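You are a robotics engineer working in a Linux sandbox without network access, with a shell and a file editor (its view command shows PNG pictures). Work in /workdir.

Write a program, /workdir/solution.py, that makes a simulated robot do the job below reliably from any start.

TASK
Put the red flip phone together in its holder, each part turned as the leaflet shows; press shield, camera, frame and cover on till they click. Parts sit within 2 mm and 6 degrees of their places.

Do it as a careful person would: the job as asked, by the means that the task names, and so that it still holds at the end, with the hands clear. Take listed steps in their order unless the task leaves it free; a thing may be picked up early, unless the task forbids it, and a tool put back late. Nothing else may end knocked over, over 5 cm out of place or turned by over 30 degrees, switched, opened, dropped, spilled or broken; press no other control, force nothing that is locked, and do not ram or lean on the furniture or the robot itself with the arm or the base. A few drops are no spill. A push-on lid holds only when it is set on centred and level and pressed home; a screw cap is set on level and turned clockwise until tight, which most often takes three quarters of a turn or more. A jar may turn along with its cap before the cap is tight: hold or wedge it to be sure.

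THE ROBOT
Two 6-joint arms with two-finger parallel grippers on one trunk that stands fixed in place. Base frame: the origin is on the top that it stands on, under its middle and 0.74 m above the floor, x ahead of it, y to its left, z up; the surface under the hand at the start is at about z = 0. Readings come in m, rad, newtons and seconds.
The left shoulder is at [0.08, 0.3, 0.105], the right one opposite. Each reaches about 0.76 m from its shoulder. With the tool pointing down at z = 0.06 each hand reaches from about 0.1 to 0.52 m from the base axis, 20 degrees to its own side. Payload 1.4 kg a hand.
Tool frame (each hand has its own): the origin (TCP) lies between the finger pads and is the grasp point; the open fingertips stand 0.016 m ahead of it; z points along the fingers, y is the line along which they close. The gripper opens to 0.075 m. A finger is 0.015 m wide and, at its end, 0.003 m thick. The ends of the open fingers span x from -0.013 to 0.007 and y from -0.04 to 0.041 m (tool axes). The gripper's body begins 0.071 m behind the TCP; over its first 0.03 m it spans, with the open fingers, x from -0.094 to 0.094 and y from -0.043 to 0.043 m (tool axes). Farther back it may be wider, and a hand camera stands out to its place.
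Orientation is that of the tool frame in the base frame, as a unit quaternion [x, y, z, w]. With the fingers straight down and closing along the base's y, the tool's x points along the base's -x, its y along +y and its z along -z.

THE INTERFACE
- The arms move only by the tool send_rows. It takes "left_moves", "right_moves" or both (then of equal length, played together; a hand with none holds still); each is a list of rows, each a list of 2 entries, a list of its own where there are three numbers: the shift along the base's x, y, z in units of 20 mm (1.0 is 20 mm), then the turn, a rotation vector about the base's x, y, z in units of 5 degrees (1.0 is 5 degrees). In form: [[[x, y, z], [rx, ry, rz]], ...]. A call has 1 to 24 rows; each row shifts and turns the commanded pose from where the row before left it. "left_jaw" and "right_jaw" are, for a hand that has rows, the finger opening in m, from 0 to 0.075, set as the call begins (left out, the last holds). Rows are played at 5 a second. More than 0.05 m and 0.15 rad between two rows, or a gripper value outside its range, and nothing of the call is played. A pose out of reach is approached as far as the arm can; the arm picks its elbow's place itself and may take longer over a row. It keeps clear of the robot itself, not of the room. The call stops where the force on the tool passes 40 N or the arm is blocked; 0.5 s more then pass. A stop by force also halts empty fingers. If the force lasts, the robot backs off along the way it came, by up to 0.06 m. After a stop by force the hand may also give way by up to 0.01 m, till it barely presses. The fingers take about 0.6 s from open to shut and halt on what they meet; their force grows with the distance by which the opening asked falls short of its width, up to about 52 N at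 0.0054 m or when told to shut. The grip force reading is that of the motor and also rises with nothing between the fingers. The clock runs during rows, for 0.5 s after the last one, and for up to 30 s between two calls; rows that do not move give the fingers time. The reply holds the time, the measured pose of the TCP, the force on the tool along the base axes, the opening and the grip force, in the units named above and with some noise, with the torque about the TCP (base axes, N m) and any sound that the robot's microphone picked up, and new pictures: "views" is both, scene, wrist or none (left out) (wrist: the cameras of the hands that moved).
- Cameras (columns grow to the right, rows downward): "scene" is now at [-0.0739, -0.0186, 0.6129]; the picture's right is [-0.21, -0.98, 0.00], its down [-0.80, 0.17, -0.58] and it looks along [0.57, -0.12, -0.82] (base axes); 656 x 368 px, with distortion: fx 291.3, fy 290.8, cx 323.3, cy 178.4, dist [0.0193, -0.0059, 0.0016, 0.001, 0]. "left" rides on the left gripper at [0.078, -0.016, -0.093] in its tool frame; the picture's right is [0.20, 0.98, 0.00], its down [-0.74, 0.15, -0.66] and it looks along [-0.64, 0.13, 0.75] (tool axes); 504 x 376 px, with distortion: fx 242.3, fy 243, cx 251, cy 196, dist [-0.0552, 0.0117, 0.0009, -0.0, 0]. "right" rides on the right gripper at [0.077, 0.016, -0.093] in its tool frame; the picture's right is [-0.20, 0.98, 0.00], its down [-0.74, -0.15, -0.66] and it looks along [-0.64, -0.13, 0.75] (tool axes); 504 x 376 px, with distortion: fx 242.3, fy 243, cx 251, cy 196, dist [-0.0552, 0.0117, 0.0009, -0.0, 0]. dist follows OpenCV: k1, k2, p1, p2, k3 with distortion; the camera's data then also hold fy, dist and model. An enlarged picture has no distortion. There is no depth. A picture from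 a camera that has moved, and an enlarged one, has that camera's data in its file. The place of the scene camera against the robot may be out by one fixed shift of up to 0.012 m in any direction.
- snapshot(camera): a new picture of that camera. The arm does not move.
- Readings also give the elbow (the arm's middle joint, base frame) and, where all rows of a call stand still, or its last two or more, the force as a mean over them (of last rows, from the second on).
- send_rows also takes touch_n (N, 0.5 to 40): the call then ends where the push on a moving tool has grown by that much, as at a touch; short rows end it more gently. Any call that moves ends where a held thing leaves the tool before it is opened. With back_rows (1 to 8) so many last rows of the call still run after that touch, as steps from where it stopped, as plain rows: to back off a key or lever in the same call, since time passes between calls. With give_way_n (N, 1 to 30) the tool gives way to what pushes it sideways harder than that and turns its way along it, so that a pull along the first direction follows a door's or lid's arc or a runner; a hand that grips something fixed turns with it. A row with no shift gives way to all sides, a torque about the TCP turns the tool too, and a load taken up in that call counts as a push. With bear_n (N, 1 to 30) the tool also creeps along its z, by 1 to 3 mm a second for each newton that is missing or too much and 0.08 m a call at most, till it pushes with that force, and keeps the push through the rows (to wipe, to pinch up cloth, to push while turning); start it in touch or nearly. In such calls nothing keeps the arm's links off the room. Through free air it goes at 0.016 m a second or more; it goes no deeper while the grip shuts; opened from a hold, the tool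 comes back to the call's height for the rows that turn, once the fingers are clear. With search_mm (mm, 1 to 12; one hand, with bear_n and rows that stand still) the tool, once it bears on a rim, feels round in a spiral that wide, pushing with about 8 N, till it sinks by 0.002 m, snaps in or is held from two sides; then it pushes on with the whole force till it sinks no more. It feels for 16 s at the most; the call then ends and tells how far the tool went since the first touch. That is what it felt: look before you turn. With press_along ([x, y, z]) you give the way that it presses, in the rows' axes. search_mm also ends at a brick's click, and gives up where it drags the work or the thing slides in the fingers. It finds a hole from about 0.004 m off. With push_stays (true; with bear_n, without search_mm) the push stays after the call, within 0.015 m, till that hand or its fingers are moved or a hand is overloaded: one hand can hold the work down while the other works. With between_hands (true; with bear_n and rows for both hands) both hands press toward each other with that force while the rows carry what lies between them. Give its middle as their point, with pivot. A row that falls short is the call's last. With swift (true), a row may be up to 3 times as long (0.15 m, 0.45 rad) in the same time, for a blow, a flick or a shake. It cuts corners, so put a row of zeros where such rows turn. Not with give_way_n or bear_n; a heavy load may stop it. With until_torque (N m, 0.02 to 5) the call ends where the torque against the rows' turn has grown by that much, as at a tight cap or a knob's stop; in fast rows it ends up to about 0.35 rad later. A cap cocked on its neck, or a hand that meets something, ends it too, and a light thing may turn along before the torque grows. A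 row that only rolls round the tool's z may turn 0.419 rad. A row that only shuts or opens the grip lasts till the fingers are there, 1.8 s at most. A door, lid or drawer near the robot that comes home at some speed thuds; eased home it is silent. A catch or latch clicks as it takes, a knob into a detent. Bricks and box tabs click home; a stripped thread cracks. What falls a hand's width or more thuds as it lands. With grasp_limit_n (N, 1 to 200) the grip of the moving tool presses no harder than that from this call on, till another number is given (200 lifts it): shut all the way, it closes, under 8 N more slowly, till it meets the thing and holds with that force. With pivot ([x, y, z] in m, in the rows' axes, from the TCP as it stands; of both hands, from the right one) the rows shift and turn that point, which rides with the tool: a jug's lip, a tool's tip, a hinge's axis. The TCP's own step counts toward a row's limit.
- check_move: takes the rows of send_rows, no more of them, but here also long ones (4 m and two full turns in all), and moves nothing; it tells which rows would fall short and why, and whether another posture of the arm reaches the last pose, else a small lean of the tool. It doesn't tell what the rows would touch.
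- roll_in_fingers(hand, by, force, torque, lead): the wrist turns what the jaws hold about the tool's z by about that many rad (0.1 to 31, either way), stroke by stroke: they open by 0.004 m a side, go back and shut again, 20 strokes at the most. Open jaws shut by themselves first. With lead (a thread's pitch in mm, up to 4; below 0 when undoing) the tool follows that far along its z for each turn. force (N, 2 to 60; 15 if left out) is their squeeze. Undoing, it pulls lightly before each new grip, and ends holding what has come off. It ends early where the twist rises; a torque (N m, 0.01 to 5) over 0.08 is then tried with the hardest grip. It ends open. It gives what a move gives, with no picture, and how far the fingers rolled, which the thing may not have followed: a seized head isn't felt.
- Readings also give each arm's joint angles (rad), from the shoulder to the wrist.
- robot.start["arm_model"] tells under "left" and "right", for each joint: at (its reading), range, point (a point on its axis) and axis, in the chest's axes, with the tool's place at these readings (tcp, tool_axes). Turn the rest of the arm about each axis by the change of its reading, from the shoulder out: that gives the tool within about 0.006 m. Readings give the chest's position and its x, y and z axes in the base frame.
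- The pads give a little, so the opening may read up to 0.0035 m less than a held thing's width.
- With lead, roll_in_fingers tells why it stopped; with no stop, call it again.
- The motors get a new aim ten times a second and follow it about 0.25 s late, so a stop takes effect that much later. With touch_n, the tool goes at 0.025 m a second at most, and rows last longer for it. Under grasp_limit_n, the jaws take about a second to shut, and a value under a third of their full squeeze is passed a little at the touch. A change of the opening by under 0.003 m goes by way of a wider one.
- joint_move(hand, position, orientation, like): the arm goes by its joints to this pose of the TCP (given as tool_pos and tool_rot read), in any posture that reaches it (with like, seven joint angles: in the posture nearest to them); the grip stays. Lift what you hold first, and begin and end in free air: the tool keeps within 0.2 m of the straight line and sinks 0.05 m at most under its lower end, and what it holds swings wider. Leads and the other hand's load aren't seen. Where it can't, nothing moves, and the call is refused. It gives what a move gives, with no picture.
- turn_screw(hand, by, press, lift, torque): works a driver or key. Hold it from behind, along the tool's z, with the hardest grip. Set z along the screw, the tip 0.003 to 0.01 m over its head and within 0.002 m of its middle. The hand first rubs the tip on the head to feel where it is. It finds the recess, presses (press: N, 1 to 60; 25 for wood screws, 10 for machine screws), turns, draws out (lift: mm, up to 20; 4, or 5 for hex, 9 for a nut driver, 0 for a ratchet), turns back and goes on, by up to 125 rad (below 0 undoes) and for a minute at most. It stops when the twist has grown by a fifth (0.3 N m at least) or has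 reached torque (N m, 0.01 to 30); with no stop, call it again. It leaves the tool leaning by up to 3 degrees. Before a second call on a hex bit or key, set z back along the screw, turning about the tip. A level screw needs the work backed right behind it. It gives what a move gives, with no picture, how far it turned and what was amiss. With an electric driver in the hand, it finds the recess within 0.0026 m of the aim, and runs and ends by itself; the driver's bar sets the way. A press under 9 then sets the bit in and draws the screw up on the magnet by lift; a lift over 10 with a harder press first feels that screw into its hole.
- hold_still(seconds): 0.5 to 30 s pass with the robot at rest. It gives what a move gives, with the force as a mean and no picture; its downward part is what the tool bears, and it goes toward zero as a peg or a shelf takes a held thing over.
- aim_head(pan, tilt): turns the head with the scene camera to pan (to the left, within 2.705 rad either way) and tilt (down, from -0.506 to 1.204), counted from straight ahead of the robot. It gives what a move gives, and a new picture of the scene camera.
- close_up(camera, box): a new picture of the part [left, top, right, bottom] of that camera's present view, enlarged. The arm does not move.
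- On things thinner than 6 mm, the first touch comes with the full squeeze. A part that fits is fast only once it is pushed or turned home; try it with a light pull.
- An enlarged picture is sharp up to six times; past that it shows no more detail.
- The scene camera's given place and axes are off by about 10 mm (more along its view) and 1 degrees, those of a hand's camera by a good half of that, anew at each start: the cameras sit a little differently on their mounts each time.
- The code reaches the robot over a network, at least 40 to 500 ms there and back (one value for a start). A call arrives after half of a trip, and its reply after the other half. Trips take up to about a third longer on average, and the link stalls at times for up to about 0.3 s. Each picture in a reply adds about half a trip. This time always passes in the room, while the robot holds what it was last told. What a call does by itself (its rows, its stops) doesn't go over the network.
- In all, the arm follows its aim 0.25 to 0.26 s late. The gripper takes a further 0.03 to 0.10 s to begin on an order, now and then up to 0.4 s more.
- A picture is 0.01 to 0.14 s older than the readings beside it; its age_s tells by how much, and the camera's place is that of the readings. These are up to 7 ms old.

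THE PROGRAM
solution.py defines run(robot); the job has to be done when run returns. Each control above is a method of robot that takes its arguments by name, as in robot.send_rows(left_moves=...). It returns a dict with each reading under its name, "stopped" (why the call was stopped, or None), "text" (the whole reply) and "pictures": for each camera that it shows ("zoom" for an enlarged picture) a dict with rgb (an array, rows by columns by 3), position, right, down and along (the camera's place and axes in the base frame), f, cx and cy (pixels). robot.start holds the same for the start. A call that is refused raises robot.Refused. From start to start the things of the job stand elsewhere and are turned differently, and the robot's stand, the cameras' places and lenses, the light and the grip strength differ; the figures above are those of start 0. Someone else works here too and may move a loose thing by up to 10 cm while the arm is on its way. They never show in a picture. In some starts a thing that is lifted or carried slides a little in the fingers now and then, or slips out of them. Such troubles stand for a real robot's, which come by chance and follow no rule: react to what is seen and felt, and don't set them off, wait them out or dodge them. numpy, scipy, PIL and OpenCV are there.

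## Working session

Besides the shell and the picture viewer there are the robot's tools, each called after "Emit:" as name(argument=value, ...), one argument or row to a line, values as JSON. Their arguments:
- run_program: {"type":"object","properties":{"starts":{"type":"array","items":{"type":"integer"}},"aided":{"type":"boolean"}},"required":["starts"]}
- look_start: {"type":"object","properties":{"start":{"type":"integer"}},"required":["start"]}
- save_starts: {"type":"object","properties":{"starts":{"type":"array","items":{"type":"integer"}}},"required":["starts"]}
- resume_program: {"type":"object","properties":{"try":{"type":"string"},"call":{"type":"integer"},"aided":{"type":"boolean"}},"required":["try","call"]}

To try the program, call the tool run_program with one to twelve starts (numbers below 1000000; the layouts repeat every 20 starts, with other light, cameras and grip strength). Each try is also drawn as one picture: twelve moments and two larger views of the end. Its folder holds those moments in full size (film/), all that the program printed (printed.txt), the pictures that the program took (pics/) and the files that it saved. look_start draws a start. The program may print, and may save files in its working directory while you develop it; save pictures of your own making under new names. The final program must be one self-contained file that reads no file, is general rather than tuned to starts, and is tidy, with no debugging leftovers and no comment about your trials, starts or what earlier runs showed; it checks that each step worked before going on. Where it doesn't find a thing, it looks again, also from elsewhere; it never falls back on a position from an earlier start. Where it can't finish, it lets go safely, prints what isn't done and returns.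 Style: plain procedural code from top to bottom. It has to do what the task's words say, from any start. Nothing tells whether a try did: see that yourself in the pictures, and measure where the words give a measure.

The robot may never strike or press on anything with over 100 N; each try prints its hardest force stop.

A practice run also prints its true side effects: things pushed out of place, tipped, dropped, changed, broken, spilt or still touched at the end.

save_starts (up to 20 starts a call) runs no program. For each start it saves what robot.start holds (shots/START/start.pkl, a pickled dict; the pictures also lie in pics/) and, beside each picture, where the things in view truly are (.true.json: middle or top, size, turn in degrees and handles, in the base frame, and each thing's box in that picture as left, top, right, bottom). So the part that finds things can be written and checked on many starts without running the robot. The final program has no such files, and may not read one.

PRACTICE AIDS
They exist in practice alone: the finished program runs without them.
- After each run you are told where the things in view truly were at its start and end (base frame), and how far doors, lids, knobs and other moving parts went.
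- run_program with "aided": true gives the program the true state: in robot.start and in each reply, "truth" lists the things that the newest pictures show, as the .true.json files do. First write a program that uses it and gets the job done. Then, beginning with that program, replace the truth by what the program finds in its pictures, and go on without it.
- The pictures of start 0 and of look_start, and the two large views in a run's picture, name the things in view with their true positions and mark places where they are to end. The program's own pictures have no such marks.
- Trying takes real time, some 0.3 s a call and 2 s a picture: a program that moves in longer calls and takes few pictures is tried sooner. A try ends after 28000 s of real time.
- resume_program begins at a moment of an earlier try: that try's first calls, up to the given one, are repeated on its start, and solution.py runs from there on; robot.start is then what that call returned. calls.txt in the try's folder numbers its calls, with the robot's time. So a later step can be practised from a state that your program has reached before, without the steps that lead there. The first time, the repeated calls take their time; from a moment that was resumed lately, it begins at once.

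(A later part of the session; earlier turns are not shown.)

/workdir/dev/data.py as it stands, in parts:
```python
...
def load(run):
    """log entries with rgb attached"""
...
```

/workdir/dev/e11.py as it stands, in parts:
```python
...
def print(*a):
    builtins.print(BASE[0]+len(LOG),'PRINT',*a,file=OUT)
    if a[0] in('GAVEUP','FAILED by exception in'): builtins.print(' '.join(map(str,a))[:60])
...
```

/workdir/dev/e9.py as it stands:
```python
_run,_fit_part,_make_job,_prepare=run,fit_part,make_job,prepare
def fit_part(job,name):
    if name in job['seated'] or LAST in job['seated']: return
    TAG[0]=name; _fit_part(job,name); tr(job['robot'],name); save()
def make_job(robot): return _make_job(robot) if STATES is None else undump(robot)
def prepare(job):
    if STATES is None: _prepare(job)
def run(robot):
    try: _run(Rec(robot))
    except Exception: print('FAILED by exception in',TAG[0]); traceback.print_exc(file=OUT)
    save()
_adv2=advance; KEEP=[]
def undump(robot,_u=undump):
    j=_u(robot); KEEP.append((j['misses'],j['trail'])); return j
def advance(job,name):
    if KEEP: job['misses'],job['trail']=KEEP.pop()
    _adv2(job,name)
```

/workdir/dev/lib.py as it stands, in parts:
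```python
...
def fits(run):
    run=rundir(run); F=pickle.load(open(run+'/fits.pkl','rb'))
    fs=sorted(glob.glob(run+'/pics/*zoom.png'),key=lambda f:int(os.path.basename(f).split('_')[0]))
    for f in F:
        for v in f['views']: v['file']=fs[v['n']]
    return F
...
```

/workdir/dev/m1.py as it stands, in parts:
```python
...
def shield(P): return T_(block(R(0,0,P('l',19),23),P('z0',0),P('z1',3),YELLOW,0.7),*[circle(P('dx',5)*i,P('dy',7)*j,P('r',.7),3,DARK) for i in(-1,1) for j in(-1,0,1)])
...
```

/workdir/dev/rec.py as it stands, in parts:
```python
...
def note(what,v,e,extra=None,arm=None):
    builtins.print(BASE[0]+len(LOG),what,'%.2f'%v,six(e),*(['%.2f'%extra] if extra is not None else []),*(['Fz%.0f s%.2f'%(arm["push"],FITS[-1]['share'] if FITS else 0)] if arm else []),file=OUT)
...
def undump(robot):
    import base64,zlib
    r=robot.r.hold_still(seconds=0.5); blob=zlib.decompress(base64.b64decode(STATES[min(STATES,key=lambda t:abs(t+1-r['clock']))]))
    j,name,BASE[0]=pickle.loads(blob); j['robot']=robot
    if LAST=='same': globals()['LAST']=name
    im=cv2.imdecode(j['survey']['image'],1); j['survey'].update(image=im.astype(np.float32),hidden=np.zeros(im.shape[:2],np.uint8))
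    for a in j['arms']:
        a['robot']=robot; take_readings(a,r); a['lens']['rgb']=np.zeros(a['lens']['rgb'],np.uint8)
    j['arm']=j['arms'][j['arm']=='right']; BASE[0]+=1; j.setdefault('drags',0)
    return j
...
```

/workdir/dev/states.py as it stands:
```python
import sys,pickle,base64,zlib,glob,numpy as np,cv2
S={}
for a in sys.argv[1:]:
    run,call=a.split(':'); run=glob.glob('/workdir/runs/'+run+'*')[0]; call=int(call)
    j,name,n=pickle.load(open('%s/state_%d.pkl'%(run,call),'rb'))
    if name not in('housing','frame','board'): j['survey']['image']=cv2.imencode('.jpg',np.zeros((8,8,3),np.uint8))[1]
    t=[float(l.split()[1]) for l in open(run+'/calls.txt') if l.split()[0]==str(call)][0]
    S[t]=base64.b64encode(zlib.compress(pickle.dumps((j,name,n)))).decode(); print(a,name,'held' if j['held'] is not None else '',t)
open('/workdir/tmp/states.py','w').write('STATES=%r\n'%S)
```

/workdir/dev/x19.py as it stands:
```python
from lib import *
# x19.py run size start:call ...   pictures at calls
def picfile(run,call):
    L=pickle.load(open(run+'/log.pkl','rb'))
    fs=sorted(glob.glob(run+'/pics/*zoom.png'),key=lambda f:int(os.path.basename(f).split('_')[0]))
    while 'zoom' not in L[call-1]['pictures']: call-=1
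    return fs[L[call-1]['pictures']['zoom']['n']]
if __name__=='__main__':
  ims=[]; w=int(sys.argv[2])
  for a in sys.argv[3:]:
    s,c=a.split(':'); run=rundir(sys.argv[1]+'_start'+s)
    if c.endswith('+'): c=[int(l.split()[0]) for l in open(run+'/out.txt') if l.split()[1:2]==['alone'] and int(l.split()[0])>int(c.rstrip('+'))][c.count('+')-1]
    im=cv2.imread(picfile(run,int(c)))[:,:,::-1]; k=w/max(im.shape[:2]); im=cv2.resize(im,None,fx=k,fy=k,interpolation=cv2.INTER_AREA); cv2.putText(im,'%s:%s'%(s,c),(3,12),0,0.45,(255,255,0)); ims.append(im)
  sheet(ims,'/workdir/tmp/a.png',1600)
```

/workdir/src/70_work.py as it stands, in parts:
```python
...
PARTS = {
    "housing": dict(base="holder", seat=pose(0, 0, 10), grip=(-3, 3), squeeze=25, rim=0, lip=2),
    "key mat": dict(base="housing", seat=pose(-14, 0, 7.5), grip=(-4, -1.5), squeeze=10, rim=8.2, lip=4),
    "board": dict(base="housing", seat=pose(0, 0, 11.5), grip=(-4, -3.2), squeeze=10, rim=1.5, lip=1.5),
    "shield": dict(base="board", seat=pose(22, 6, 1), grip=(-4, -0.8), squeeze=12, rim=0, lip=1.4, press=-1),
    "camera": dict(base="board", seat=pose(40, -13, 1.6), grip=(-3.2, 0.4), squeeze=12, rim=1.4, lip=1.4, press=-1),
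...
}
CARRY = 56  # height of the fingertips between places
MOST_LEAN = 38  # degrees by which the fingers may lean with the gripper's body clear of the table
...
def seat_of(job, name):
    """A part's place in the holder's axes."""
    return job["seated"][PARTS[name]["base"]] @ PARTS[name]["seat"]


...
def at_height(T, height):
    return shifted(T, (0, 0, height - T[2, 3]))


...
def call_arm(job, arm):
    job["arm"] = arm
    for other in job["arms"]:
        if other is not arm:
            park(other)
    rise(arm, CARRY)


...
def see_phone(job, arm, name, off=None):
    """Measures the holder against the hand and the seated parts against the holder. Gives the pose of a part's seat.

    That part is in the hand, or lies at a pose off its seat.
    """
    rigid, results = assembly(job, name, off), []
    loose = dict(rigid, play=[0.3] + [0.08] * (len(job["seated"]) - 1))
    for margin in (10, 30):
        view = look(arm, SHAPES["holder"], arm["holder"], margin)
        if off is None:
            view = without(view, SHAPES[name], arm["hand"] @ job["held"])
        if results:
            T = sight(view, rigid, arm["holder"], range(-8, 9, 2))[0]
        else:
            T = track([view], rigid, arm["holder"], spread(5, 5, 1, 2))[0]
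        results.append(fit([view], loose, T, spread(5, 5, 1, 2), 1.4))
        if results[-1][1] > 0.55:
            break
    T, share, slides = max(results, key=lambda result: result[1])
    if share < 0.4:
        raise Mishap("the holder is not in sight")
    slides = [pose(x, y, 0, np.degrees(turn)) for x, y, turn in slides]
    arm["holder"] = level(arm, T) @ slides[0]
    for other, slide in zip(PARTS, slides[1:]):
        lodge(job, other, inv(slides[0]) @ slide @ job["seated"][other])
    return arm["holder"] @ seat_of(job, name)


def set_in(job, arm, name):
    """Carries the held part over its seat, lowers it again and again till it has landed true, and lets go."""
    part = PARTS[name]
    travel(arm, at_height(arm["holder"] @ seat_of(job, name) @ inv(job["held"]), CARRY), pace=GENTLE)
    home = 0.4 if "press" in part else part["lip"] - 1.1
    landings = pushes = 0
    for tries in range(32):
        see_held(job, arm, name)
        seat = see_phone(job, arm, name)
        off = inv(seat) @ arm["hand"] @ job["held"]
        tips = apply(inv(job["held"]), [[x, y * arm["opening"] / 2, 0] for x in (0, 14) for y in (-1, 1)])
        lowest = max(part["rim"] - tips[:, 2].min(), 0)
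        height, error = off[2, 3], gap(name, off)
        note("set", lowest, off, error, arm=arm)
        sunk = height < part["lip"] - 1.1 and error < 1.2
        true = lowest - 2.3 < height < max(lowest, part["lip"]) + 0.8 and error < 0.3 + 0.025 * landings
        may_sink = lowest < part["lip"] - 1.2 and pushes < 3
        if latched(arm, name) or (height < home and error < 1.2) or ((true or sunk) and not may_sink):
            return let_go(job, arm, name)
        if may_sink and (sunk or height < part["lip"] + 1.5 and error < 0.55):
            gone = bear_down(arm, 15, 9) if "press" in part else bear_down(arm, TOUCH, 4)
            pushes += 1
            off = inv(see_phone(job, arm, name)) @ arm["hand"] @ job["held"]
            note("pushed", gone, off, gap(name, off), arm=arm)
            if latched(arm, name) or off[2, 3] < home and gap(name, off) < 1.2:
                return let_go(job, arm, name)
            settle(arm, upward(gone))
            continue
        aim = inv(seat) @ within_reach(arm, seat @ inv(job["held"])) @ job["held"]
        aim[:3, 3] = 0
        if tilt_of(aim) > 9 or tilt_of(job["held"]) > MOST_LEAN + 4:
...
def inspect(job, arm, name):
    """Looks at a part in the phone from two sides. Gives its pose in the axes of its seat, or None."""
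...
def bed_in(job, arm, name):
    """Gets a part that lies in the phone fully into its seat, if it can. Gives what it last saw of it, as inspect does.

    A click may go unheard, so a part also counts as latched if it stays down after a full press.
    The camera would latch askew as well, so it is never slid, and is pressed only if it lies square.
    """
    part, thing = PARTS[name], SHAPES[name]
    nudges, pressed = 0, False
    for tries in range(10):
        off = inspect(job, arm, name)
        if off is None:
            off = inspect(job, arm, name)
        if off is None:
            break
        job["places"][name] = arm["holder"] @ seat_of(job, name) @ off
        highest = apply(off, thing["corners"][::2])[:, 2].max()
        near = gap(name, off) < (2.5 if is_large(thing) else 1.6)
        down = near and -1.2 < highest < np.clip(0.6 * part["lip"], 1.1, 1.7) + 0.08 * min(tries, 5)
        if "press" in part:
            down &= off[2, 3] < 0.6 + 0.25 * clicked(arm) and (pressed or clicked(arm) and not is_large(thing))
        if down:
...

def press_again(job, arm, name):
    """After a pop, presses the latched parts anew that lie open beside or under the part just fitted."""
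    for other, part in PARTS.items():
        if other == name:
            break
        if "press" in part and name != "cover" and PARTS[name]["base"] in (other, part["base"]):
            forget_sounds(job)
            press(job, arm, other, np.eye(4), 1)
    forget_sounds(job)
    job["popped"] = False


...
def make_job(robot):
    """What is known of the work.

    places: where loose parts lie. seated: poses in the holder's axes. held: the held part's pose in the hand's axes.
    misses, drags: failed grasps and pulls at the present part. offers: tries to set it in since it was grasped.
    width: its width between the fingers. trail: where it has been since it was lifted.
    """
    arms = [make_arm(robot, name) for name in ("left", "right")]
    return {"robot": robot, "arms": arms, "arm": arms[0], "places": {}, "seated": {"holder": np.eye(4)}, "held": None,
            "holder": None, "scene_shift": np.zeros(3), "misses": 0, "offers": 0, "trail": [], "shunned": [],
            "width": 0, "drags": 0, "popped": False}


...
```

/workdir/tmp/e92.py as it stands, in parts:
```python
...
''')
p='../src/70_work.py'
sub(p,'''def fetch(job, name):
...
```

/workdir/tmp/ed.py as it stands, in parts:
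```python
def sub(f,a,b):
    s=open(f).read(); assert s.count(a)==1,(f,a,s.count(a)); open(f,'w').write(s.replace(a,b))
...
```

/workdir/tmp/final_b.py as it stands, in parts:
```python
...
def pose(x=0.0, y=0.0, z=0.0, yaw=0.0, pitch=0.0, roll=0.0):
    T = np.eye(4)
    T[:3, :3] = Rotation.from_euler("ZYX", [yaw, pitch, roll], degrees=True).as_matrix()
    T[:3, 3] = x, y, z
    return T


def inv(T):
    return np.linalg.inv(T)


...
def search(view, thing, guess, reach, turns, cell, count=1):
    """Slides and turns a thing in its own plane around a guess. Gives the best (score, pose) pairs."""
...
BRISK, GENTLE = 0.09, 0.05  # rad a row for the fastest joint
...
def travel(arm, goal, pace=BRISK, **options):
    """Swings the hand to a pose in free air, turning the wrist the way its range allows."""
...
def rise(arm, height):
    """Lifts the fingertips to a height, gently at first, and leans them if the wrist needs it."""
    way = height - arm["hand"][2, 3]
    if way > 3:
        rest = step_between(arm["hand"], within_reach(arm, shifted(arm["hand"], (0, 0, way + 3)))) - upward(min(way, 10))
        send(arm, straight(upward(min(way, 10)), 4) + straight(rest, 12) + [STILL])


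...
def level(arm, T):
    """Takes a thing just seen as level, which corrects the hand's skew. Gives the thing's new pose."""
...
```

```bash
cd /workdir; sed -n '/done shield/,/not to be found/p' runs/049_start257/out.txt | grep -v "   !\| rest 0\.[0-9]* .[234]" | cut -c1-110 | head -90
```

```text
192 == done shield wall 484 cpu 49 sim 267.1
194 on rest 1.00 [0.07 -0.03 0.00 | 0.00 -0.00 0.14] 1.00
194 on rest 1.00 [0.24 0.07 0.00 | 0.00 -0.00 0.03] 1.00
194 grasp right 0.00 [-3.20 0.00 0.40 | 0.00 -18.00 0.00]
195 pick 14.00 [-11.72 13.69 -23.22 | -1.30 -0.65 0.30] Fz-0 s1.00
197 pick 14.00 [-0.22 0.69 -1.20 | -0.64 -0.52 0.54] Fz1 s0.99
197 pick 1.30 [-0.22 0.69 -13.90 | -0.64 -0.52 0.54] Fz1 s0.99
199 pick 1.30 [-0.94 0.01 -2.94 | -0.32 -0.04 0.37] Fz2 s0.95
201 pick 1.30 [-0.25 0.96 0.98 | -0.11 -0.11 0.42] Fz-0 s0.96
203 pick 1.30 [-0.25 -0.26 -0.76 | -0.31 -0.09 0.13] Fz2 s0.95
204 shut 10.10 [-2.38 -0.30 1.57 | 0.06 -18.14 0.06] -0.49 Fz1 s0.95
206 raw 1.00 [-3.35 0.09 0.86 | -1.75 -17.31 0.92] 10.10
208 raw 1.00 [-3.34 0.07 0.86 | -1.82 -17.14 0.93] 10.10
209 set 0.71 [0.63 0.45 32.51 | 1.50 -1.39 0.55] 0.69 Fz-0 s0.82
211 raw 1.00 [-3.34 0.08 0.85 | -1.73 -17.17 0.91] 10.10
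212 set 0.71 [-1.93 -3.65 7.85 | -0.44 0.47 -0.84] 3.73 Fz-0 s0.85
214 raw 1.00 [-3.35 0.10 0.86 | -1.63 -17.14 0.89] 10.10
215 set 0.69 [-1.00 -0.75 12.04 | -0.32 -0.01 -0.25] 1.03 Fz1 s0.85
217 raw 0.89 [-3.34 0.10 0.84 | -1.59 -17.24 0.89] 10.10
218 set 0.71 [-0.67 -1.02 0.66 | -0.08 0.22 -0.24] 1.05 Fz2 s0.87
220 raw 0.90 [-3.34 0.11 0.86 | -1.53 -17.14 0.87] 10.10
221 set 0.68 [-0.55 -1.14 0.62 | -0.20 0.20 -0.00] 1.14 Fz3 s0.88
223 raw 0.90 [-3.34 0.10 0.84 | -1.52 -17.25 0.87] 10.10
224 set 0.70 [-0.95 -1.64 0.39 | -0.31 0.20 0.35] 1.68 Fz4 s0.88
226 raw 1.00 [-3.31 0.10 0.81 | -1.38 -16.51 0.85] 10.10
227 set 0.72 [-0.37 -0.21 0.63 | -0.22 -0.72 0.35] 0.41 Fz5 s0.88
229 raw 0.91 [-3.33 0.11 0.85 | -1.40 -16.83 0.85] 10.10
230 set 0.68 [-0.48 -1.62 0.32 | -0.26 0.17 -0.18] 1.64 Fz3 s0.88
232 raw 1.00 [-3.34 0.11 0.83 | -1.42 -17.18 0.85] 10.10
233 set 0.71 [0.87 0.02 0.48 | 0.08 0.04 0.03] 0.87 Fz5 s0.88
235 raw 1.00 [-3.34 0.10 0.85 | -1.53 -17.26 0.87] 10.10
237 set 0.70 [-0.67 0.43 1.74 | 0.34 -0.19 -0.10] 0.68 Fz6 s0.49
239 raw 1.00 [-3.35 0.11 0.84 | -1.40 -17.32 0.84] 10.10
241 set 0.69 [-0.29 -0.10 1.95 | 0.17 -0.30 -0.53] 0.35 Fz8 s0.53
252 result 0.86 [0.72 4.35 1.73 | 11.53 -0.84 -1.01] 4.57
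252 grasp right 0.00 [-3.20 0.00 0.40 | 0.00 -20.00 0.00]
253 pick 14.00 [-1.41 1.20 -8.53 | -8.77 -10.10 -3.10] Fz2 s0.86
255 pick 14.00 [1.59 3.00 4.54 | -3.63 -3.91 1.21] Fz1 s0.57
257 pick 14.00 [0.97 1.88 2.10 | 0.50 -0.05 0.57] Fz2 s0.57
257 pick 1.30 [0.97 1.88 -10.60 | 0.50 -0.05 0.57] Fz2 s0.57
259 pick 1.30 [0.06 -0.22 -1.47 | -0.04 0.16 0.26] Fz1 s0.58
261 pick 1.30 [-0.10 0.95 -0.96 | 0.12 0.02 0.33] Fz2 s0.59
263 pick 1.30 [0.58 0.19 0.80 | 0.07 -0.03 0.17] Fz1 s0.59
264 shut 5.30 [-3.06 -1.59 2.93 | -0.46 -20.40 -0.04] 2.43 Fz3 s0.59
264 PRINT camera: the fingers have not shut on the camera
273 result 0.34 [0.28 0.25 -1.11 | 0.41 6.87 0.67] 0.38
279 result 0.30 [-0.18 0.44 -0.19 | 4.46 2.95 1.53] 0.61
282 alone 0.50 [434.77 117.95 5.35 | 0.40 -0.07 1.09]
283 closer 0.44 [433.11 117.90 6.63 | 3.87 4.13 2.62]
291 lead 0.40 [472.10 -75.90 6.00 | 0.00 0.00 1.50]
291 lead 0.36 [378.30 120.00 6.00 | 0.00 0.00 0.00]
293 alone 0.46 [457.39 -106.89 4.14 | -6.40 -16.05 -1.71]
294 closer 0.38 [458.50 -107.16 3.66 | -4.80 -21.38 -1.50]
303 lead 0.38 [472.80 -75.90 6.00 | 0.00 0.00 10.00]
303 lead 0.36 [378.30 120.00 6.00 | 0.00 0.00 8.50]
312 lead 0.40 [375.60 336.30 6.00 | 0.00 0.00 -1.50]
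312 lead 0.38 [472.80 -75.90 6.00 | 0.00 0.00 10.00]
312 PRINT camera: the camera is not to be found within reach
```

```bash
cd /workdir/dev; python3 x19.py 049 400 257:232 257:233 257:235 257:237 257:241 257:252 257:263 257:272 257:273 257:282; sed -n '/^233 set/,/^264 shut/p' ../runs/049_start257/out.txt | grep '!' | cut -c1-200; tail -3 ../runs/049_start257/printed.txt
```

```text
camera: the camera is not to be found within reach
the camera could not be fitted
Not fitted: camera, sim, frame, ringer, battery, cover
```

View /workdir/tmp/a.png

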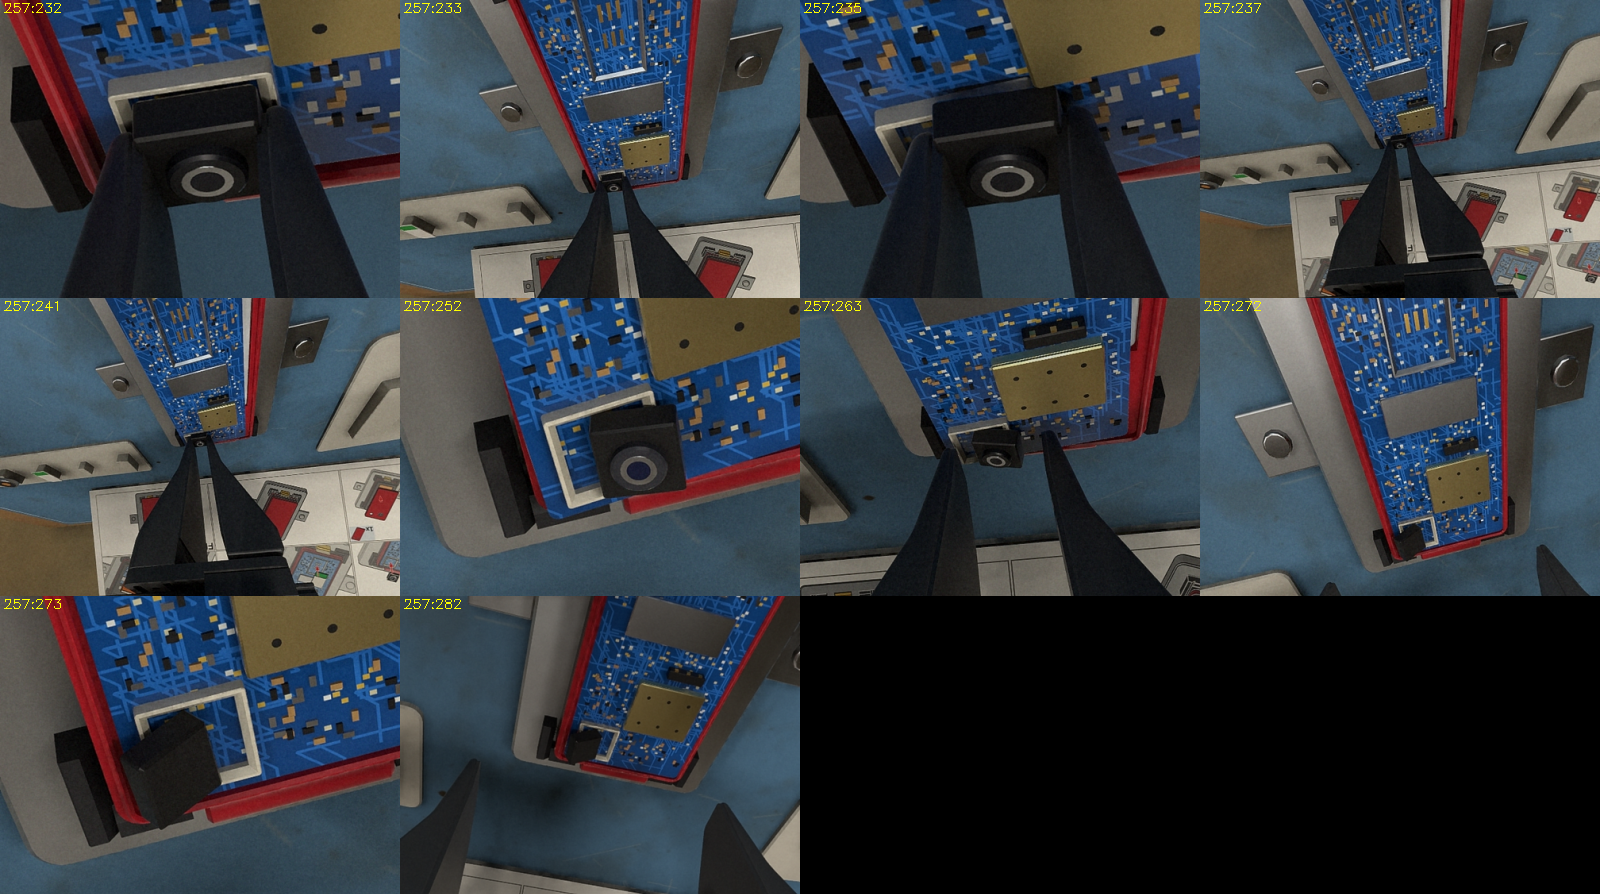

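```bash
cd /workdir; python3 - <<'EOF'
import glob,re,pickle
g=lambda s:[float(x) for x in re.findall(r'-?\d+\.\d+',s)]
n=0
for f in sorted(glob.glob('runs/03[47]*/out.txt')+glob.glob('runs/04*/out.txt')):
    t=open(f).read()
    m=re.search(r'done shield.*?(done camera|\Z)',t,re.S)
    if not m: continue
    n+=1
    ls=[l for l in m.group(0).split('\n') if re.search(' (set|pushed|result) ',l) and '!' not in l]
    out=[]
    for i,l in enumerate(ls[:-1]):
        s=g(l)
        if ' result ' not in l and s[3]<1.15:
            out.append('%s(%.1f %.1f %.1f %s)'%(l.split()[1][0],*s[1:4],l.split()[-2][2:])+('=>[%.1f %.1f %.1f]'%tuple(g(ls[i+1])[1:4]) if ' result ' in ls[i+1] else ''))
            low=s[0] if ' set ' in l else -1
    if out: print(f[5:8],f[14:17],'low%.1f'%low,*out[:9])
print(n)
# share drops
for f in sorted(glob.glob('runs/03[47]*/out.txt')+glob.glob('runs/04[279]*/out.txt')):
    part='';lo={}
    ls=open(f).read().split('\n'); cur=[]
    for l in ls:
        if ' set ' in l and '!' not in l: cur.append(float(l.split()[-1][1:]))
        if '== done' in l:
            if cur and min(cur)<0.62: print(f[5:17],l.split()[3],min(cur),max(cur),cur[-1])
            cur=[]
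EOF
cd dev; python3 x19.py 049 320 257:217 257:220 257:223 257:226 257:229
```

```text
034 61/ low1.9 s(-0.8 -2.3 0.8 1) s(0.7 2.4 0.4 3) s(-0.8 -2.3 0.4 4) s(-0.6 1.1 1.0 5) s(0.2 -2.2 0.5 2)
034 64/ low0.4 s(-0.8 -1.0 0.3 4)=>[-0.3 -0.2 0.7]
034 65/ low1.5 s(-1.0 -1.8 1.0 6) s(1.7 2.1 0.1 6)
034 66/ low0.0 s(1.0 -0.2 -0.1 4)=>[0.0 -0.3 0.6]
034 67/ low0.0 s(-0.7 -0.7 0.3 2)=>[-2.1 -0.7 1.1] s(-1.9 0.6 0.3 6) s(0.7 0.1 -0.6 5)=>[-0.2 0.0 0.0]
034 68/ low0.0 s(-1.3 0.4 0.7 4) s(-0.8 -0.6 0.6 5) s(-0.6 -0.9 0.6 5) s(0.9 -0.2 -0.7 6)=>[-0.2 -0.1 -0.0] s(0.4 -1.0 0.2 2)=>[-0.7 0.1 -0.1]
034 71/ low0.4 s(-0.8 0.3 0.6 2)=>[-0.2 -0.2 -0.5]
034 72/ low0.0 s(0.7 -0.1 -0.4 8)=>[0.1 -0.2 -0.6]
034 78/ low0.7 s(-0.9 -2.8 0.7 1) s(-0.7 -1.4 0.6 2) s(0.8 -0.2 0.3 3)=>[-0.0 0.1 1.1]
034 79/ low0.0 s(0.5 -0.3 -1.0 3)=>[-0.2 -0.1 -0.5]
037 104 low0.6 s(1.0 -0.6 0.4 2)=>[-0.5 0.1 1.4]
037 91/ low1.0 s(0.3 -0.5 0.6 2) s(-0.6 -2.1 0.4 2) s(1.0 -0.6 0.5 4) s(-1.6 -0.9 0.6 2) s(0.1 -0.2 0.4 5)=>[0.2 0.3 0.7]
037 92/ low0.4 s(-0.9 -0.4 0.9 2) s(0.6 -0.1 0.1 3)=>[0.2 -0.0 0.7]
037 94/ low0.0 s(1.5 -0.3 -0.2 1) s(-0.9 -1.8 0.7 3) s(1.4 -0.1 -1.1 3)=>[-0.1 0.0 -0.1]
037 95/ low0.0 s(-1.0 -1.4 0.2 1) s(-1.0 -0.9 0.1 4)=>[-4.6 -0.1 1.6] s(0.7 0.2 1.1 2) s(0.9 -0.1 0.9 1) s(0.7 -0.1 0.2 2)=>[-0.1 -0.1 1.1]
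037 96/ low0.0 s(1.4 0.1 0.3 1) s(0.8 -0.5 -0.0 5)=>[-0.1 0.5 1.2]
037 97/ low0.1 s(-1.1 -1.0 0.4 4) s(-0.4 -1.5 0.3 4) s(-0.4 -1.3 0.2 4) s(1.1 -0.2 -0.1 5)=>[-0.7 0.2 1.4]
037 98/ low0.1 s(1.3 -0.5 -0.1 4) s(0.7 0.0 0.4 2)=>[-0.3 0.0 0.8]
037 99/ low0.0 s(0.7 0.1 1.0 1) s(0.8 -0.4 -0.1 2)=>[0.0 -0.6 0.9]
042 105 low0.0 s(-1.1 -0.9 0.3 3) s(0.7 -0.0 -1.2 4)=>[-0.1 -0.1 -0.3]
042 109 low1.1 s(0.5 -0.0 1.1 4) s(-0.0 -0.3 0.9 5)=>[-0.1 -0.6 1.3]
042 115 low2.7 s(-0.9 -2.3 0.9 4)
043 200 low2.4 s(-0.8 -2.5 0.5 4)
043 203 low0.0 s(-2.2 -2.1 0.8 4) s(0.9 -0.0 0.5 2) s(1.1 -0.1 0.5 3) s(0.6 0.1 -0.7 5)=>[-0.0 -0.1 -0.4]
043 204 low1.4 s(-1.6 -1.8 1.1 4) s(1.1 0.2 1.1 3) s(0.3 -0.3 1.0 4)=>[-0.0 -0.1 1.2]
043 205 low0.8 s(0.3 -0.3 0.2 5)=>[-0.1 0.0 0.9]
043 207 low1.3 s(-1.9 -1.2 0.8 2) s(-1.0 -1.6 1.1 -1) s(0.9 -0.1 0.9 6) s(0.8 -0.3 1.0 3) s(0.4 -0.3 0.9 5)=>[-0.9 -0.5 2.0]
044 213 low0.1 s(0.8 0.1 0.2 4)=>[-0.0 -0.0 1.4]
044 214 low0.5 s(-1.4 -1.8 0.9 1) s(1.3 -0.5 0.3 4) s(-0.9 -2.0 0.6 4) s(1.1 -0.4 0.3 5)=>[0.1 0.4 1.2]
044 216 low1.1 s(-0.9 -2.0 0.7 2) s(0.9 -0.6 1.0 4) s(0.7 -0.4 1.1 4) s(-1.0 -1.9 0.8 2) s(0.5 -0.2 0.9 4) s(-0.5 -2.3 0.6 0) s(0.5 -0.0 0.9 5) s(0.1 -0.1 0.9 6)=>[-0.1 -0.1 1.3]
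044 217 low2.7 s(0.3 2.6 0.5 5)
044 228 low1.4 s(1.4 2.3 0.9 1) s(0.5 0.5 1.1 7) s(0.9 0.2 1.1 7)
047 240 low0.6 s(-0.7 -2.5 0.9 -1) s(-1.4 1.1 0.5 6) s(1.1 -0.2 1.1 2) s(1.1 0.2 0.1 6)=>[-0.0 0.1 1.1]
047 244 low2.8 s(0.0 -2.5 1.0 4) s(-0.9 -2.4 0.8 5)
047 248 low0.0 s(0.8 -0.1 -0.0 2)=>[-0.3 -0.0 0.2]
047 249 low1.6 s(0.3 -0.2 1.1 5)=>[-0.3 -0.5 1.5]
049 257 low0.7 s(-0.7 -1.0 0.7 2) s(-0.6 -1.1 0.6 3) s(-0.9 -1.6 0.4 4) s(-0.4 -0.2 0.6 5) s(-0.5 -1.6 0.3 3) s(0.9 0.0 0.5 5)
049 258 low1.7 s(-1.3 -2.2 1.0 3) s(-0.1 -2.2 0.6 4) s(-1.3 -2.2 0.4 6)
049 262 low1.2 s(0.6 0.2 1.0 2) s(0.4 -0.3 0.8 4) s(0.4 -0.1 0.8 6) s(0.4 -0.0 0.7 7) s(-1.3 -0.3 0.8 2) s(0.4 0.1 0.8 6)=>[-0.5 -0.1 1.4]
049 263 low0.0 s(0.8 -0.2 -1.0 4)=>[-0.0 -0.2 -0.4]
78
034_start61/ camera 0.43 0.86 0.82
034_start68/ camera 0.41 0.86 0.68
034_start72/ key 0.58 0.82 0.72
042_start115 camera 0.45 0.92 0.61
```

View /workdir/tmp/a.png

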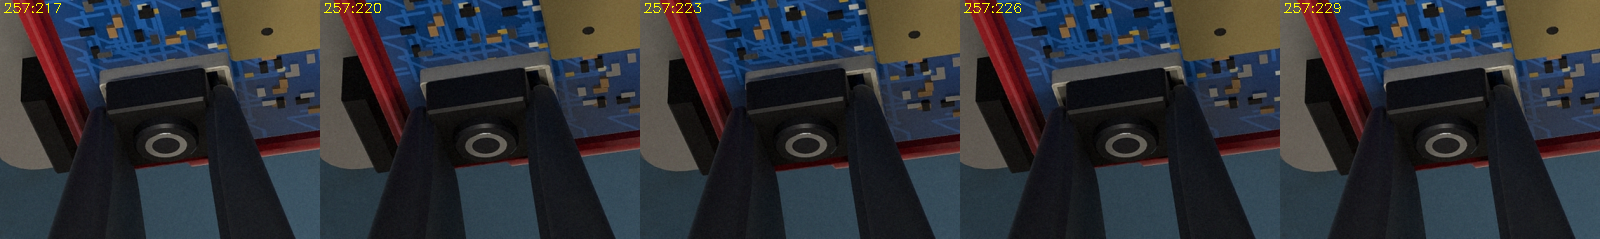

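```bash
cd /workdir; python3 - <<'EOF'
import glob,re,pickle,numpy as np,collections
np.set_printoptions(precision=2,suppress=True,linewidth=200)
g=lambda s:[float(x) for x in re.findall(r'-?\d+\.\d+',s)]
order=['housing','key','board','shield','camera','sim','frame','ringer','battery','cover']
D=collections.defaultdict(list)
for f in sorted(glob.glob('runs/03[47]*/out.txt')+glob.glob('runs/04[234679]*/out.txt')):
    k=0; ls=[l for l in open(f).read().split('\n') if '   !' not in l and ' raw ' not in l]
    for i,l in enumerate(ls[:-1]):
        if '== done' in l: k=min(order.index(l.split()[3])+1,9)
        if (' set ' in l or ' pushed ' in l) and ' result ' in ls[i+1]:
            s=g(l); r=g(ls[i+1])
            if r[0]>0.55: D[order[k]].append(s[1:4]+[s[6]]+r[1:4]+[r[6]]+r[4:6])
lip=dict(housing=2,key=4,board=1.5,shield=1.4,camera=1.4,sim=2.1,frame=1.85,ringer=3.9,battery=6.6,cover=2.4)
for n in order:
    a=np.array(D[n]); sunk=a[:,2]<lip[n]-1.1
    print(n,len(a),'sunk',sunk.sum(),'set',np.median(a[sunk,:4],0) if sunk.any() else '','res',np.median(a[sunk,4:8],0) if sunk.any() else '','| free set',np.median(a[~sunk,:4],0) if (~sunk).any() else '','res',np.median(a[~sunk,4:8],0) if (~sunk).any() else '')
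    bad=a[~sunk][(np.abs(a[~sunk,8:10]).max(1)>(2.5 if n in('sim','ringer','shield','camera','battery') else 1.2))|(np.abs(a[~sunk,4:6]).max(1)>1.3)]
    if n not in('housing',): print('    bad',len(bad),' '.join('(%.1f %.1f r%.0f p%.0f)'%(b[4],b[5],b[8],b[9]) for b in bad[:22]))
EOF
for r in 034_start61 034_start68 042_start115; do sed -n '/done shield/,/done camera/p' runs/$r/out.txt | grep " set \|result\|pushed" | awk '{print}' | cut -c1-90 | grep -B2 -A2 -m1 "s0\.[45]"; done
```

```text
housing 94 sunk 94 set [-0.12 -0.05  0.08 -0.19] res [-0.12  0.08 -0.07 -0.11] | free set  res 
key 87 sunk 0 set  res  | free set [-0.04 -0.05  9.52 -0.02] res [-0.03  0.07  0.18  0.05]
    bad 0 
board 82 sunk 0 set  res  | free set [ 0.1   0.05  4.94 -0.04] res [0.07 0.23 0.06 0.04]
    bad 25 (-0.5 -0.2 r-1 p0) (0.3 0.4 r-1 p0) (0.2 -0.4 r-1 p0) (0.3 0.3 r-1 p0) (-0.3 -0.1 r-1 p1) (0.2 0.2 r-1 p0) (0.1 0.2 r-1 p-0) (-0.4 0.2 r-2 p-0) (0.2 0.0 r-2 p-0) (-0.5 0.3 r-1 p-0) (0.4 0.3 r-2 p0) (0.4 0.1 r-1 p0) (0.3 0.3 r-1 p0) (0.1 -0.3 r2 p-0) (0.4 -0.1 r-2 p-0) (-0.3 0.4 r-1 p0) (-0.3 0.2 r-1 p0) (-0.1 0.4 r-1 p0) (0.1 0.4 r-1 p0) (0.0 0.1 r-1 p1) (0.1 0.2 r-1 p0) (-0.1 0.3 r-1 p0)
shield 74 sunk 32 set [ 0.24  0.04 -0.16 -0.23] res [-0.08 -0.01  0.1  -0.26] | free set [ 0.07 -0.11  2.25 -0.07] res [-0.01  0.15  1.27 -0.07]
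    bad 1 (1.8 3.4 r-4 p5)
camera 81 sunk 22 set [ 0.76 -0.21 -0.05 -0.11] res [-0.08 -0.03  0.62 -0.59] | free set [-0.02 -0.12  2.33 -0.01] res [-0.16 -0.08  1.21 -0.06]
    bad 5 (-2.1 -0.7 r-0 p5) (-0.9 -0.5 r-1 p3) (-2.6 -1.2 r-2 p5) (-3.0 -0.4 r-1 p6) (0.7 4.3 r12 p-1)
sim 69 sunk 1 set [-0.5  -0.46  0.96 -0.07] res [-1.24 -0.42  0.72  0.17] | free set [ 0.01  0.01  5.9  -0.07] res [ 0.14  0.1   0.53 -0.16]
    bad 32 (0.6 -0.8 r-7 p0) (-1.4 -0.2 r-0 p4) (-1.2 0.6 r0 p4) (0.6 2.5 r6 p1) (2.9 0.4 r-1 p-3) (-0.2 -2.5 r-7 p1) (0.2 -1.7 r-7 p1) (-2.0 8.1 r-0 p-0) (-1.2 0.2 r-1 p4) (-1.7 -0.4 r-0 p4) (2.5 -0.1 r-1 p-3) (-1.4 0.3 r-1 p4) (3.5 -0.3 r-1 p-3) (0.4 1.5 r6 p1) (-0.9 0.2 r-1 p4) (-0.1 -3.0 r-7 p1) (0.3 1.3 r6 p0) (3.2 -0.0 r-1 p-4) (5.0 0.2 r-1 p-3) (-1.2 0.1 r-1 p4) (-0.8 0.2 r-0 p4) (-1.2 0.1 r-0 p4)
frame 71 sunk 70 set [ 0.02 -0.02  0.13 -0.18] res [ 0.    0.01 -0.01 -0.13] | free set [ 0.    0.18  0.97 -0.06] res [-0.1   0.12  1.06  0.17]
    bad 0 
ringer 63 sunk 3 set [ 0.29  0.18  2.11 -0.25] res [-0.35 -0.12  0.09  0.  ] | free set [ 0.01 -0.08  6.2  -0.01] res [-0.1   0.11  0.08  0.  ]
    bad 8 (-0.1 1.7 r13 p0) (-0.2 3.9 r15 p0) (-0.0 3.9 r15 p-0) (1.2 1.3 r10 p-9) (-0.5 0.7 r3 p-2) (0.4 4.6 r16 p-0) (-1.9 -0.3 r0 p13) (0.4 3.0 r14 p0)
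battery 69 sunk 15 set [ 0.38  0.01  4.79 -0.33] res [ 0.13  0.04 -0.06 -0.33] | free set [ 0.08  0.03  7.16 -0.06] res [ 0.16  0.03 -0.18 -0.15]
    bad 3 (1.6 -0.3 r0 p-0) (0.3 0.1 r1 p-3) (0.6 -0.1 r1 p-3)
cover 67 sunk 36 set [-0.74  0.01  0.55 -0.1 ] res [-0.15  0.13 -0.01  0.01] | free set [ 0.12 -0.07  2.71  0.  ] res [-0.1   0.12  1.2   0.01]
    bad 7 (1.6 0.8 r-0 p-4) (2.4 -0.2 r-0 p1) (2.1 1.1 r-0 p-3) (2.5 -0.2 r-0 p1) (2.0 0.0 r-0 p1) (3.4 -1.1 r1 p1) (2.0 -0.2 r-0 p1)
253 set 1.47 [1.37 -0.34 1.57 | -0.35 0.12 -0.33] 1.40 Fz-0 s0.79
256 set 1.44 [1.32 0.16 1.23 | -0.19 0.14 0.33] 1.35 Fz3 s0.83
260 set 2.31 [-1.87 -0.63 4.08 | -0.39 -0.57 -0.01] 1.87 Fz6 s0.43
264 set 2.23 [-0.68 0.86 3.83 | -0.30 -0.68 -0.05] 0.86 Fz5 s0.48
267 set 2.22 [1.98 0.84 1.88 | -0.86 -0.16 0.25] 2.01 Fz5 s0.84
221 result 0.93 [-0.17 -0.08 -0.03 | -0.64 0.61 -1.59] 0.32
245 result 0.59 [-0.79 -0.72 0.90 | -1.22 1.10 -0.78] 0.86
286 set 0.00 [-1.38 -1.64 28.14 | -5.19 -7.05 -0.28] 1.66 Fz1 s0.41
290 set 0.00 [-0.96 -0.66 13.26 | -2.27 -6.60 -0.88] 1.09 Fz1 s0.46
293 set 0.00 [0.41 -1.01 0.19 | -2.83 -4.81 -0.84] 1.09 Fz2 s0.68
291 set 2.71 [-0.47 -0.97 2.88 | -0.30 0.21 0.15] 0.99 Fz4 s0.88
294 set 2.70 [-0.88 -2.27 0.94 | -0.54 -0.25 0.05] 2.28 Fz4 s0.92
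298 set 2.71 [0.37 0.66 2.17 | 0.44 -0.14 -0.07] 0.67 Fz4 s0.51
302 set 2.71 [-1.15 -0.66 4.11 | -0.25 -0.17 0.33] 1.19 Fz5 s0.50
306 set 2.70 [-1.11 -0.15 3.90 | 0.03 0.21 0.15] 1.12 Fz7 s0.53
```

```bash
cd /workdir; python3 - <<'EOF'
import glob,pickle,numpy as np
allm=[]
for f in sorted(glob.glob('runs/03[47]*/fits.pkl')+glob.glob('runs/04[23479]*/fits.pkl')):
    F=[x for x in pickle.load(open(f,'rb')) if x['tag'] in('shield','camera','sim') and max(x['thing']['size'])>125 and min(x['thing']['size'][:2])>61 and x['thing']['size'][1]<200 and x['reach']!=1]
    if not F: continue
    s=np.array([x['share'] for x in F]); allm.append(s.min())
    if s.min()<0.66: print(f[5:17],'med %.2f'%np.median(s),[(x['tag'][:3],x['call'],round(float(x['share']),2)) for x in F if x['share']<0.66][:12])
print(np.sort(allm).round(2))
EOF
```

```text
[]
```

```bash
cd /workdir; python3 - <<'EOF'
import glob,pickle,numpy as np
allm=[]
for f in sorted(glob.glob('runs/03[47]*/fits.pkl')+glob.glob('runs/04[23479]*/fits.pkl')):
    A=pickle.load(open(f,'rb')); H=[x['thing']['size'] for x in A if max(x['thing']['size'])>0][0]
    F=[x for x in A if x['tag'] in('shield','camera','sim') and tuple(x['thing']['size'])==tuple(H) and x['reach']!=1]
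    if not F: continue
    s=np.array([x['share'] for x in F]); allm.append(s.min())
    if s.min()<0.66: print(f[5:17],'med %.2f'%np.median(s),' '.join('%s:%d:%.2f'%(x['tag'][:3],x['call'],x['share']) for x in F if x['share']<0.66)[:190])
print(H,np.sort(allm).round(2))
EOF
```

```text
034_start61/ med 0.81 cam:259:0.46 cam:260:0.43 cam:263:0.46 cam:264:0.48 cam:270:0.45 cam:271:0.59 cam:274:0.56 cam:277:0.57 cam:280:0.59
034_start68/ med 0.79 cam:280:0.33 cam:281:0.34 cam:285:0.40 cam:286:0.41 cam:289:0.43 cam:290:0.46
042_start114 med 0.81 cam:317:0.66
042_start115 med 0.64 cam:297:0.53 cam:298:0.51 cam:301:0.52 cam:302:0.50 cam:305:0.53 cam:306:0.53 cam:309:0.52 cam:310:0.47 cam:313:0.52 cam:314:0.53 cam:317:0.52 cam:318:0.53 cam:321:0.53 cam:322:0.53 cam:325:
047_start242 med 0.79 cam:345:0.61 cam:348:0.52 cam:349:0.65 cam:355:0.57 cam:392:0.63 cam:395:0.60 cam:401:0.59 cam:417:0.60 cam:420:0.44 cam:421:0.49 cam:424:0.60 cam:427:0.48 cam:428:0.51
047_start245 med 0.79 sim:364:0.51
049_start257 med 0.77 cam:236:0.53 cam:237:0.49 cam:240:0.51 cam:241:0.53 cam:246:0.53 cam:247:0.57 cam:250:0.49 cam:251:0.54 cam:255:0.57 cam:257:0.57 cam:259:0.58 cam:261:0.59 cam:263:0.59
049_start258 med 0.78 cam:314:0.52
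(117, 63, 22) [0.33 0.42 0.43 0.44 0.49 0.51 0.52 0.66 0.67 0.67 0.67 0.68 0.68 0.69
 0.7  0.7  0.71 0.71 0.71 0.71 0.71 0.71 0.71 0.71 0.71 0.71 0.71 0.71
 0.71 0.71 0.72 0.72 0.72 0.72 0.72 0.72 0.72 0.73 0.73 0.73 0.73 0.73
 0.73 0.73 0.73 0.74 0.74 0.74 0.74 0.74 0.74 0.75 0.75 0.75 0.75 0.75
 0.75 0.75 0.76 0.76 0.76 0.76 0.76 0.76 0.76 0.76 0.76 0.76 0.76 0.77
 0.77 0.77 0.77 0.77 0.77 0.77 0.77 0.78]
```

```bash
cd /workdir/tmp; cp -r ../src src_ctx10b; cat > e93.py <<'EOF'
from ed import *
p='../src/70_work.py'
sub(p,'''CARRY = 56 ''','''AIMS = {"camera": pose(0.7, -0.1), "ringer": pose(0, -0.15), "cover": pose(-0.45)}  # how a held part seems off its seat
FAIR_SHARE = 0.62  # of the phone's edges agree with a picture if all its parts are in place
CARRY = 56 ''')
sub(p,'''        if results[-1][1] > 0.55:
''','''        if results[-1][1] > FAIR_SHARE:
''')
sub(p,'''    arm["holder"] = level(arm, T) @ slides[0]
''','''    arm["holder"], job["amiss"] = level(arm, T) @ slides[0], share < FAIR_SHARE and PARTS[name]["base"] == "board"
''')
sub(p,'''    part = PARTS[name]
    travel(arm, at_height(arm["holder"] @ seat_of(job, name) @ inv(job["held"]), CARRY), pace=GENTLE)
''','''    part, mark = PARTS[name], AIMS.get(name, np.eye(4))
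    call_arm(job, arm)
    travel(arm, at_height(arm["holder"] @ seat_of(job, name) @ inv(job["held"]), CARRY), pace=GENTLE)
''')
sub(p,'''        seat = see_phone(job, arm, name)
        off = inv(seat) @ arm["hand"] @ job["held"]
''','''        seat = see_phone(job, arm, name) @ mark
        if reseat_board(job, job["arms"][arm["side"] > 0]):
            return
        off = inv(seat) @ arm["hand"] @ job["held"]
''')
sub(p,'''off = inv(see_phone(job, arm, name)) @ arm["hand"]''','''off = inv(see_phone(job, arm, name) @ mark) @ arm["hand"]''')
sub(p,'''        off = inspect(job, arm, name)
        if off is None:
            off = inspect(job, arm, name)
''','''        off = inspect(job, arm, name)
        if reseat_board(job, arm) or off is None:
            off = inspect(job, arm, name)
''')
sub(p,'''def press_again(''','''def reseat_board(job, arm):
    """Beds the board in anew with a free hand, if the last look at the phone suggests that it has been pulled askew.

    Tells whether that was tried.
    """
    if not job["amiss"] or job["doubts"] >= 5:
        return False
    busy, riders = job["arm"], [name for name in PARTS if name in job["seated"] and "board" in (name, PARTS[name]["base"])]
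    job["amiss"], job["offers"], job["doubts"] = False, 1, job["doubts"] + 1
    note("reseat", job["doubts"], np.eye(4))
    try:
        for name in riders:
            del job["seated"][name]
        rise(busy, CARRY)
        call_arm(job, arm)
        bed_in(job, arm, "board")
    finally:
        job["arm"] = busy
        for name in riders:
            job["seated"].setdefault(name, seat_of(job, name))
    return True


def press_again(''')
sub(p,'''    width: its width between the fingers. trail: where it has been since it was lifted.
''','''    width: its width between the fingers. trail: where it has been since it was lifted.
    amiss: whether the open board looked out of place. doubts: how often it has been seen to for that.
''')
sub(p,'''"drags": 0, "popped": False}''','''"drags": 0, "popped": False, "amiss": False, "doubts": 0}''')
EOF
python3 e93.py; cd ..; sed -i "s/j.setdefault('drags',0)/j.setdefault('drags',0); j.setdefault('doubts',0); j.setdefault('amiss',False)/" dev/rec.py
ls runs/049_start257/state_2* | tr '\n' ' '; python3 dev/states.py 049_start257:206; ./build.sh dev/rec.py tmp/states.py dev/e9.py tmp/last.py
```

```text
runs/049_start257/state_206.pkl runs/049_start257/state_244.pkl runs/049_start257/state_267.pkl 049_start257:206 camera held 293.5
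```

Emit:
resume_program(
  try="049_start257",
  call=234,
)

```text
start 257: the program ran to its end; ended at 497 s after 117 calls; force stops 0; side effects: none; picture: runs/050_start257/film.png
truly, at the start (base frame, m): flip phone housing middle [0.192, 0.085, 0.007], turned -34.0 degrees; key mat middle [0.432, 0.208, 0.015], turned -85.0 degrees; circuit board middle [0.425, 0.287, 0.015], turned -85.0 degrees; sim card middle [0.454, -0.109, 0.013], turned -92.0 degrees; ringer middle [0.452, -0.159, 0.015], turned -92.0 degrees; flat battery middle [0.451, -0.218, 0.016], turned -92.0 degrees; shield can middle [0.457, -0.016, 0.014], turned -92.0 degrees; camera module middle [0.455, -0.064, 0.016], turned -92.0 degrees; middle frame middle [0.28, -0.061, 0.005], turned -120.0 degrees; battery cover middle [0.418, 0.371, 0.015], turned -85.0 degrees; wide parts rest middle [0.425, 0.287, 0.007], turned -85.0 degrees; narrow parts rest middle [0.454, -0.12, 0.007], turned -92.0 degrees; leaflet middle [0.622, 0.095, 0.133], turned -91.0 degrees; case hood middle [0.41, 0.615, 0.04], turned -90.0 degrees
truly, at the end (base frame, m): flip phone housing middle [0.373, 0.08, 0.017], turned -90.0 degrees; key mat middle [0.355, 0.081, 0.02], turned -90.0 degrees; circuit board middle [0.37, 0.081, 0.024], turned -90.0 degrees; sim card middle [0.454, -0.109, 0.013], turned -92.0 degrees; ringer middle [0.452, -0.159, 0.015], turned -92.0 degrees; flat battery middle [0.451, -0.218, 0.016], turned -92.0 degrees; shield can middle [0.392, 0.087, 0.024], turned -90.0 degrees; camera module middle [0.41, 0.068, 0.026], turned -88.0 degrees; middle frame middle [0.28, -0.061, 0.005], turned -120.0 degrees; battery cover middle [0.418, 0.371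, 0.015], turned -85.0 degrees; wide parts rest middle [0.425, 0.287, 0.007], turned -85.0 degrees; case hood middle [0.41, 0.615, 0.04], turned -90.0 degrees; narrow parts rest middle [0.454, -0.12, 0.007], turned -92.0 degrees; usb board middle [0.46, 0.725, 0.02], turned -90.0 degrees; board rest middle [0.46, 0.725, 0.007], turned -90.0 degrees; leaflet middle [0.622, 0.095, 0.133], turned -91.0 degrees
Not fitted: sim, frame, ringer, battery, cover
```

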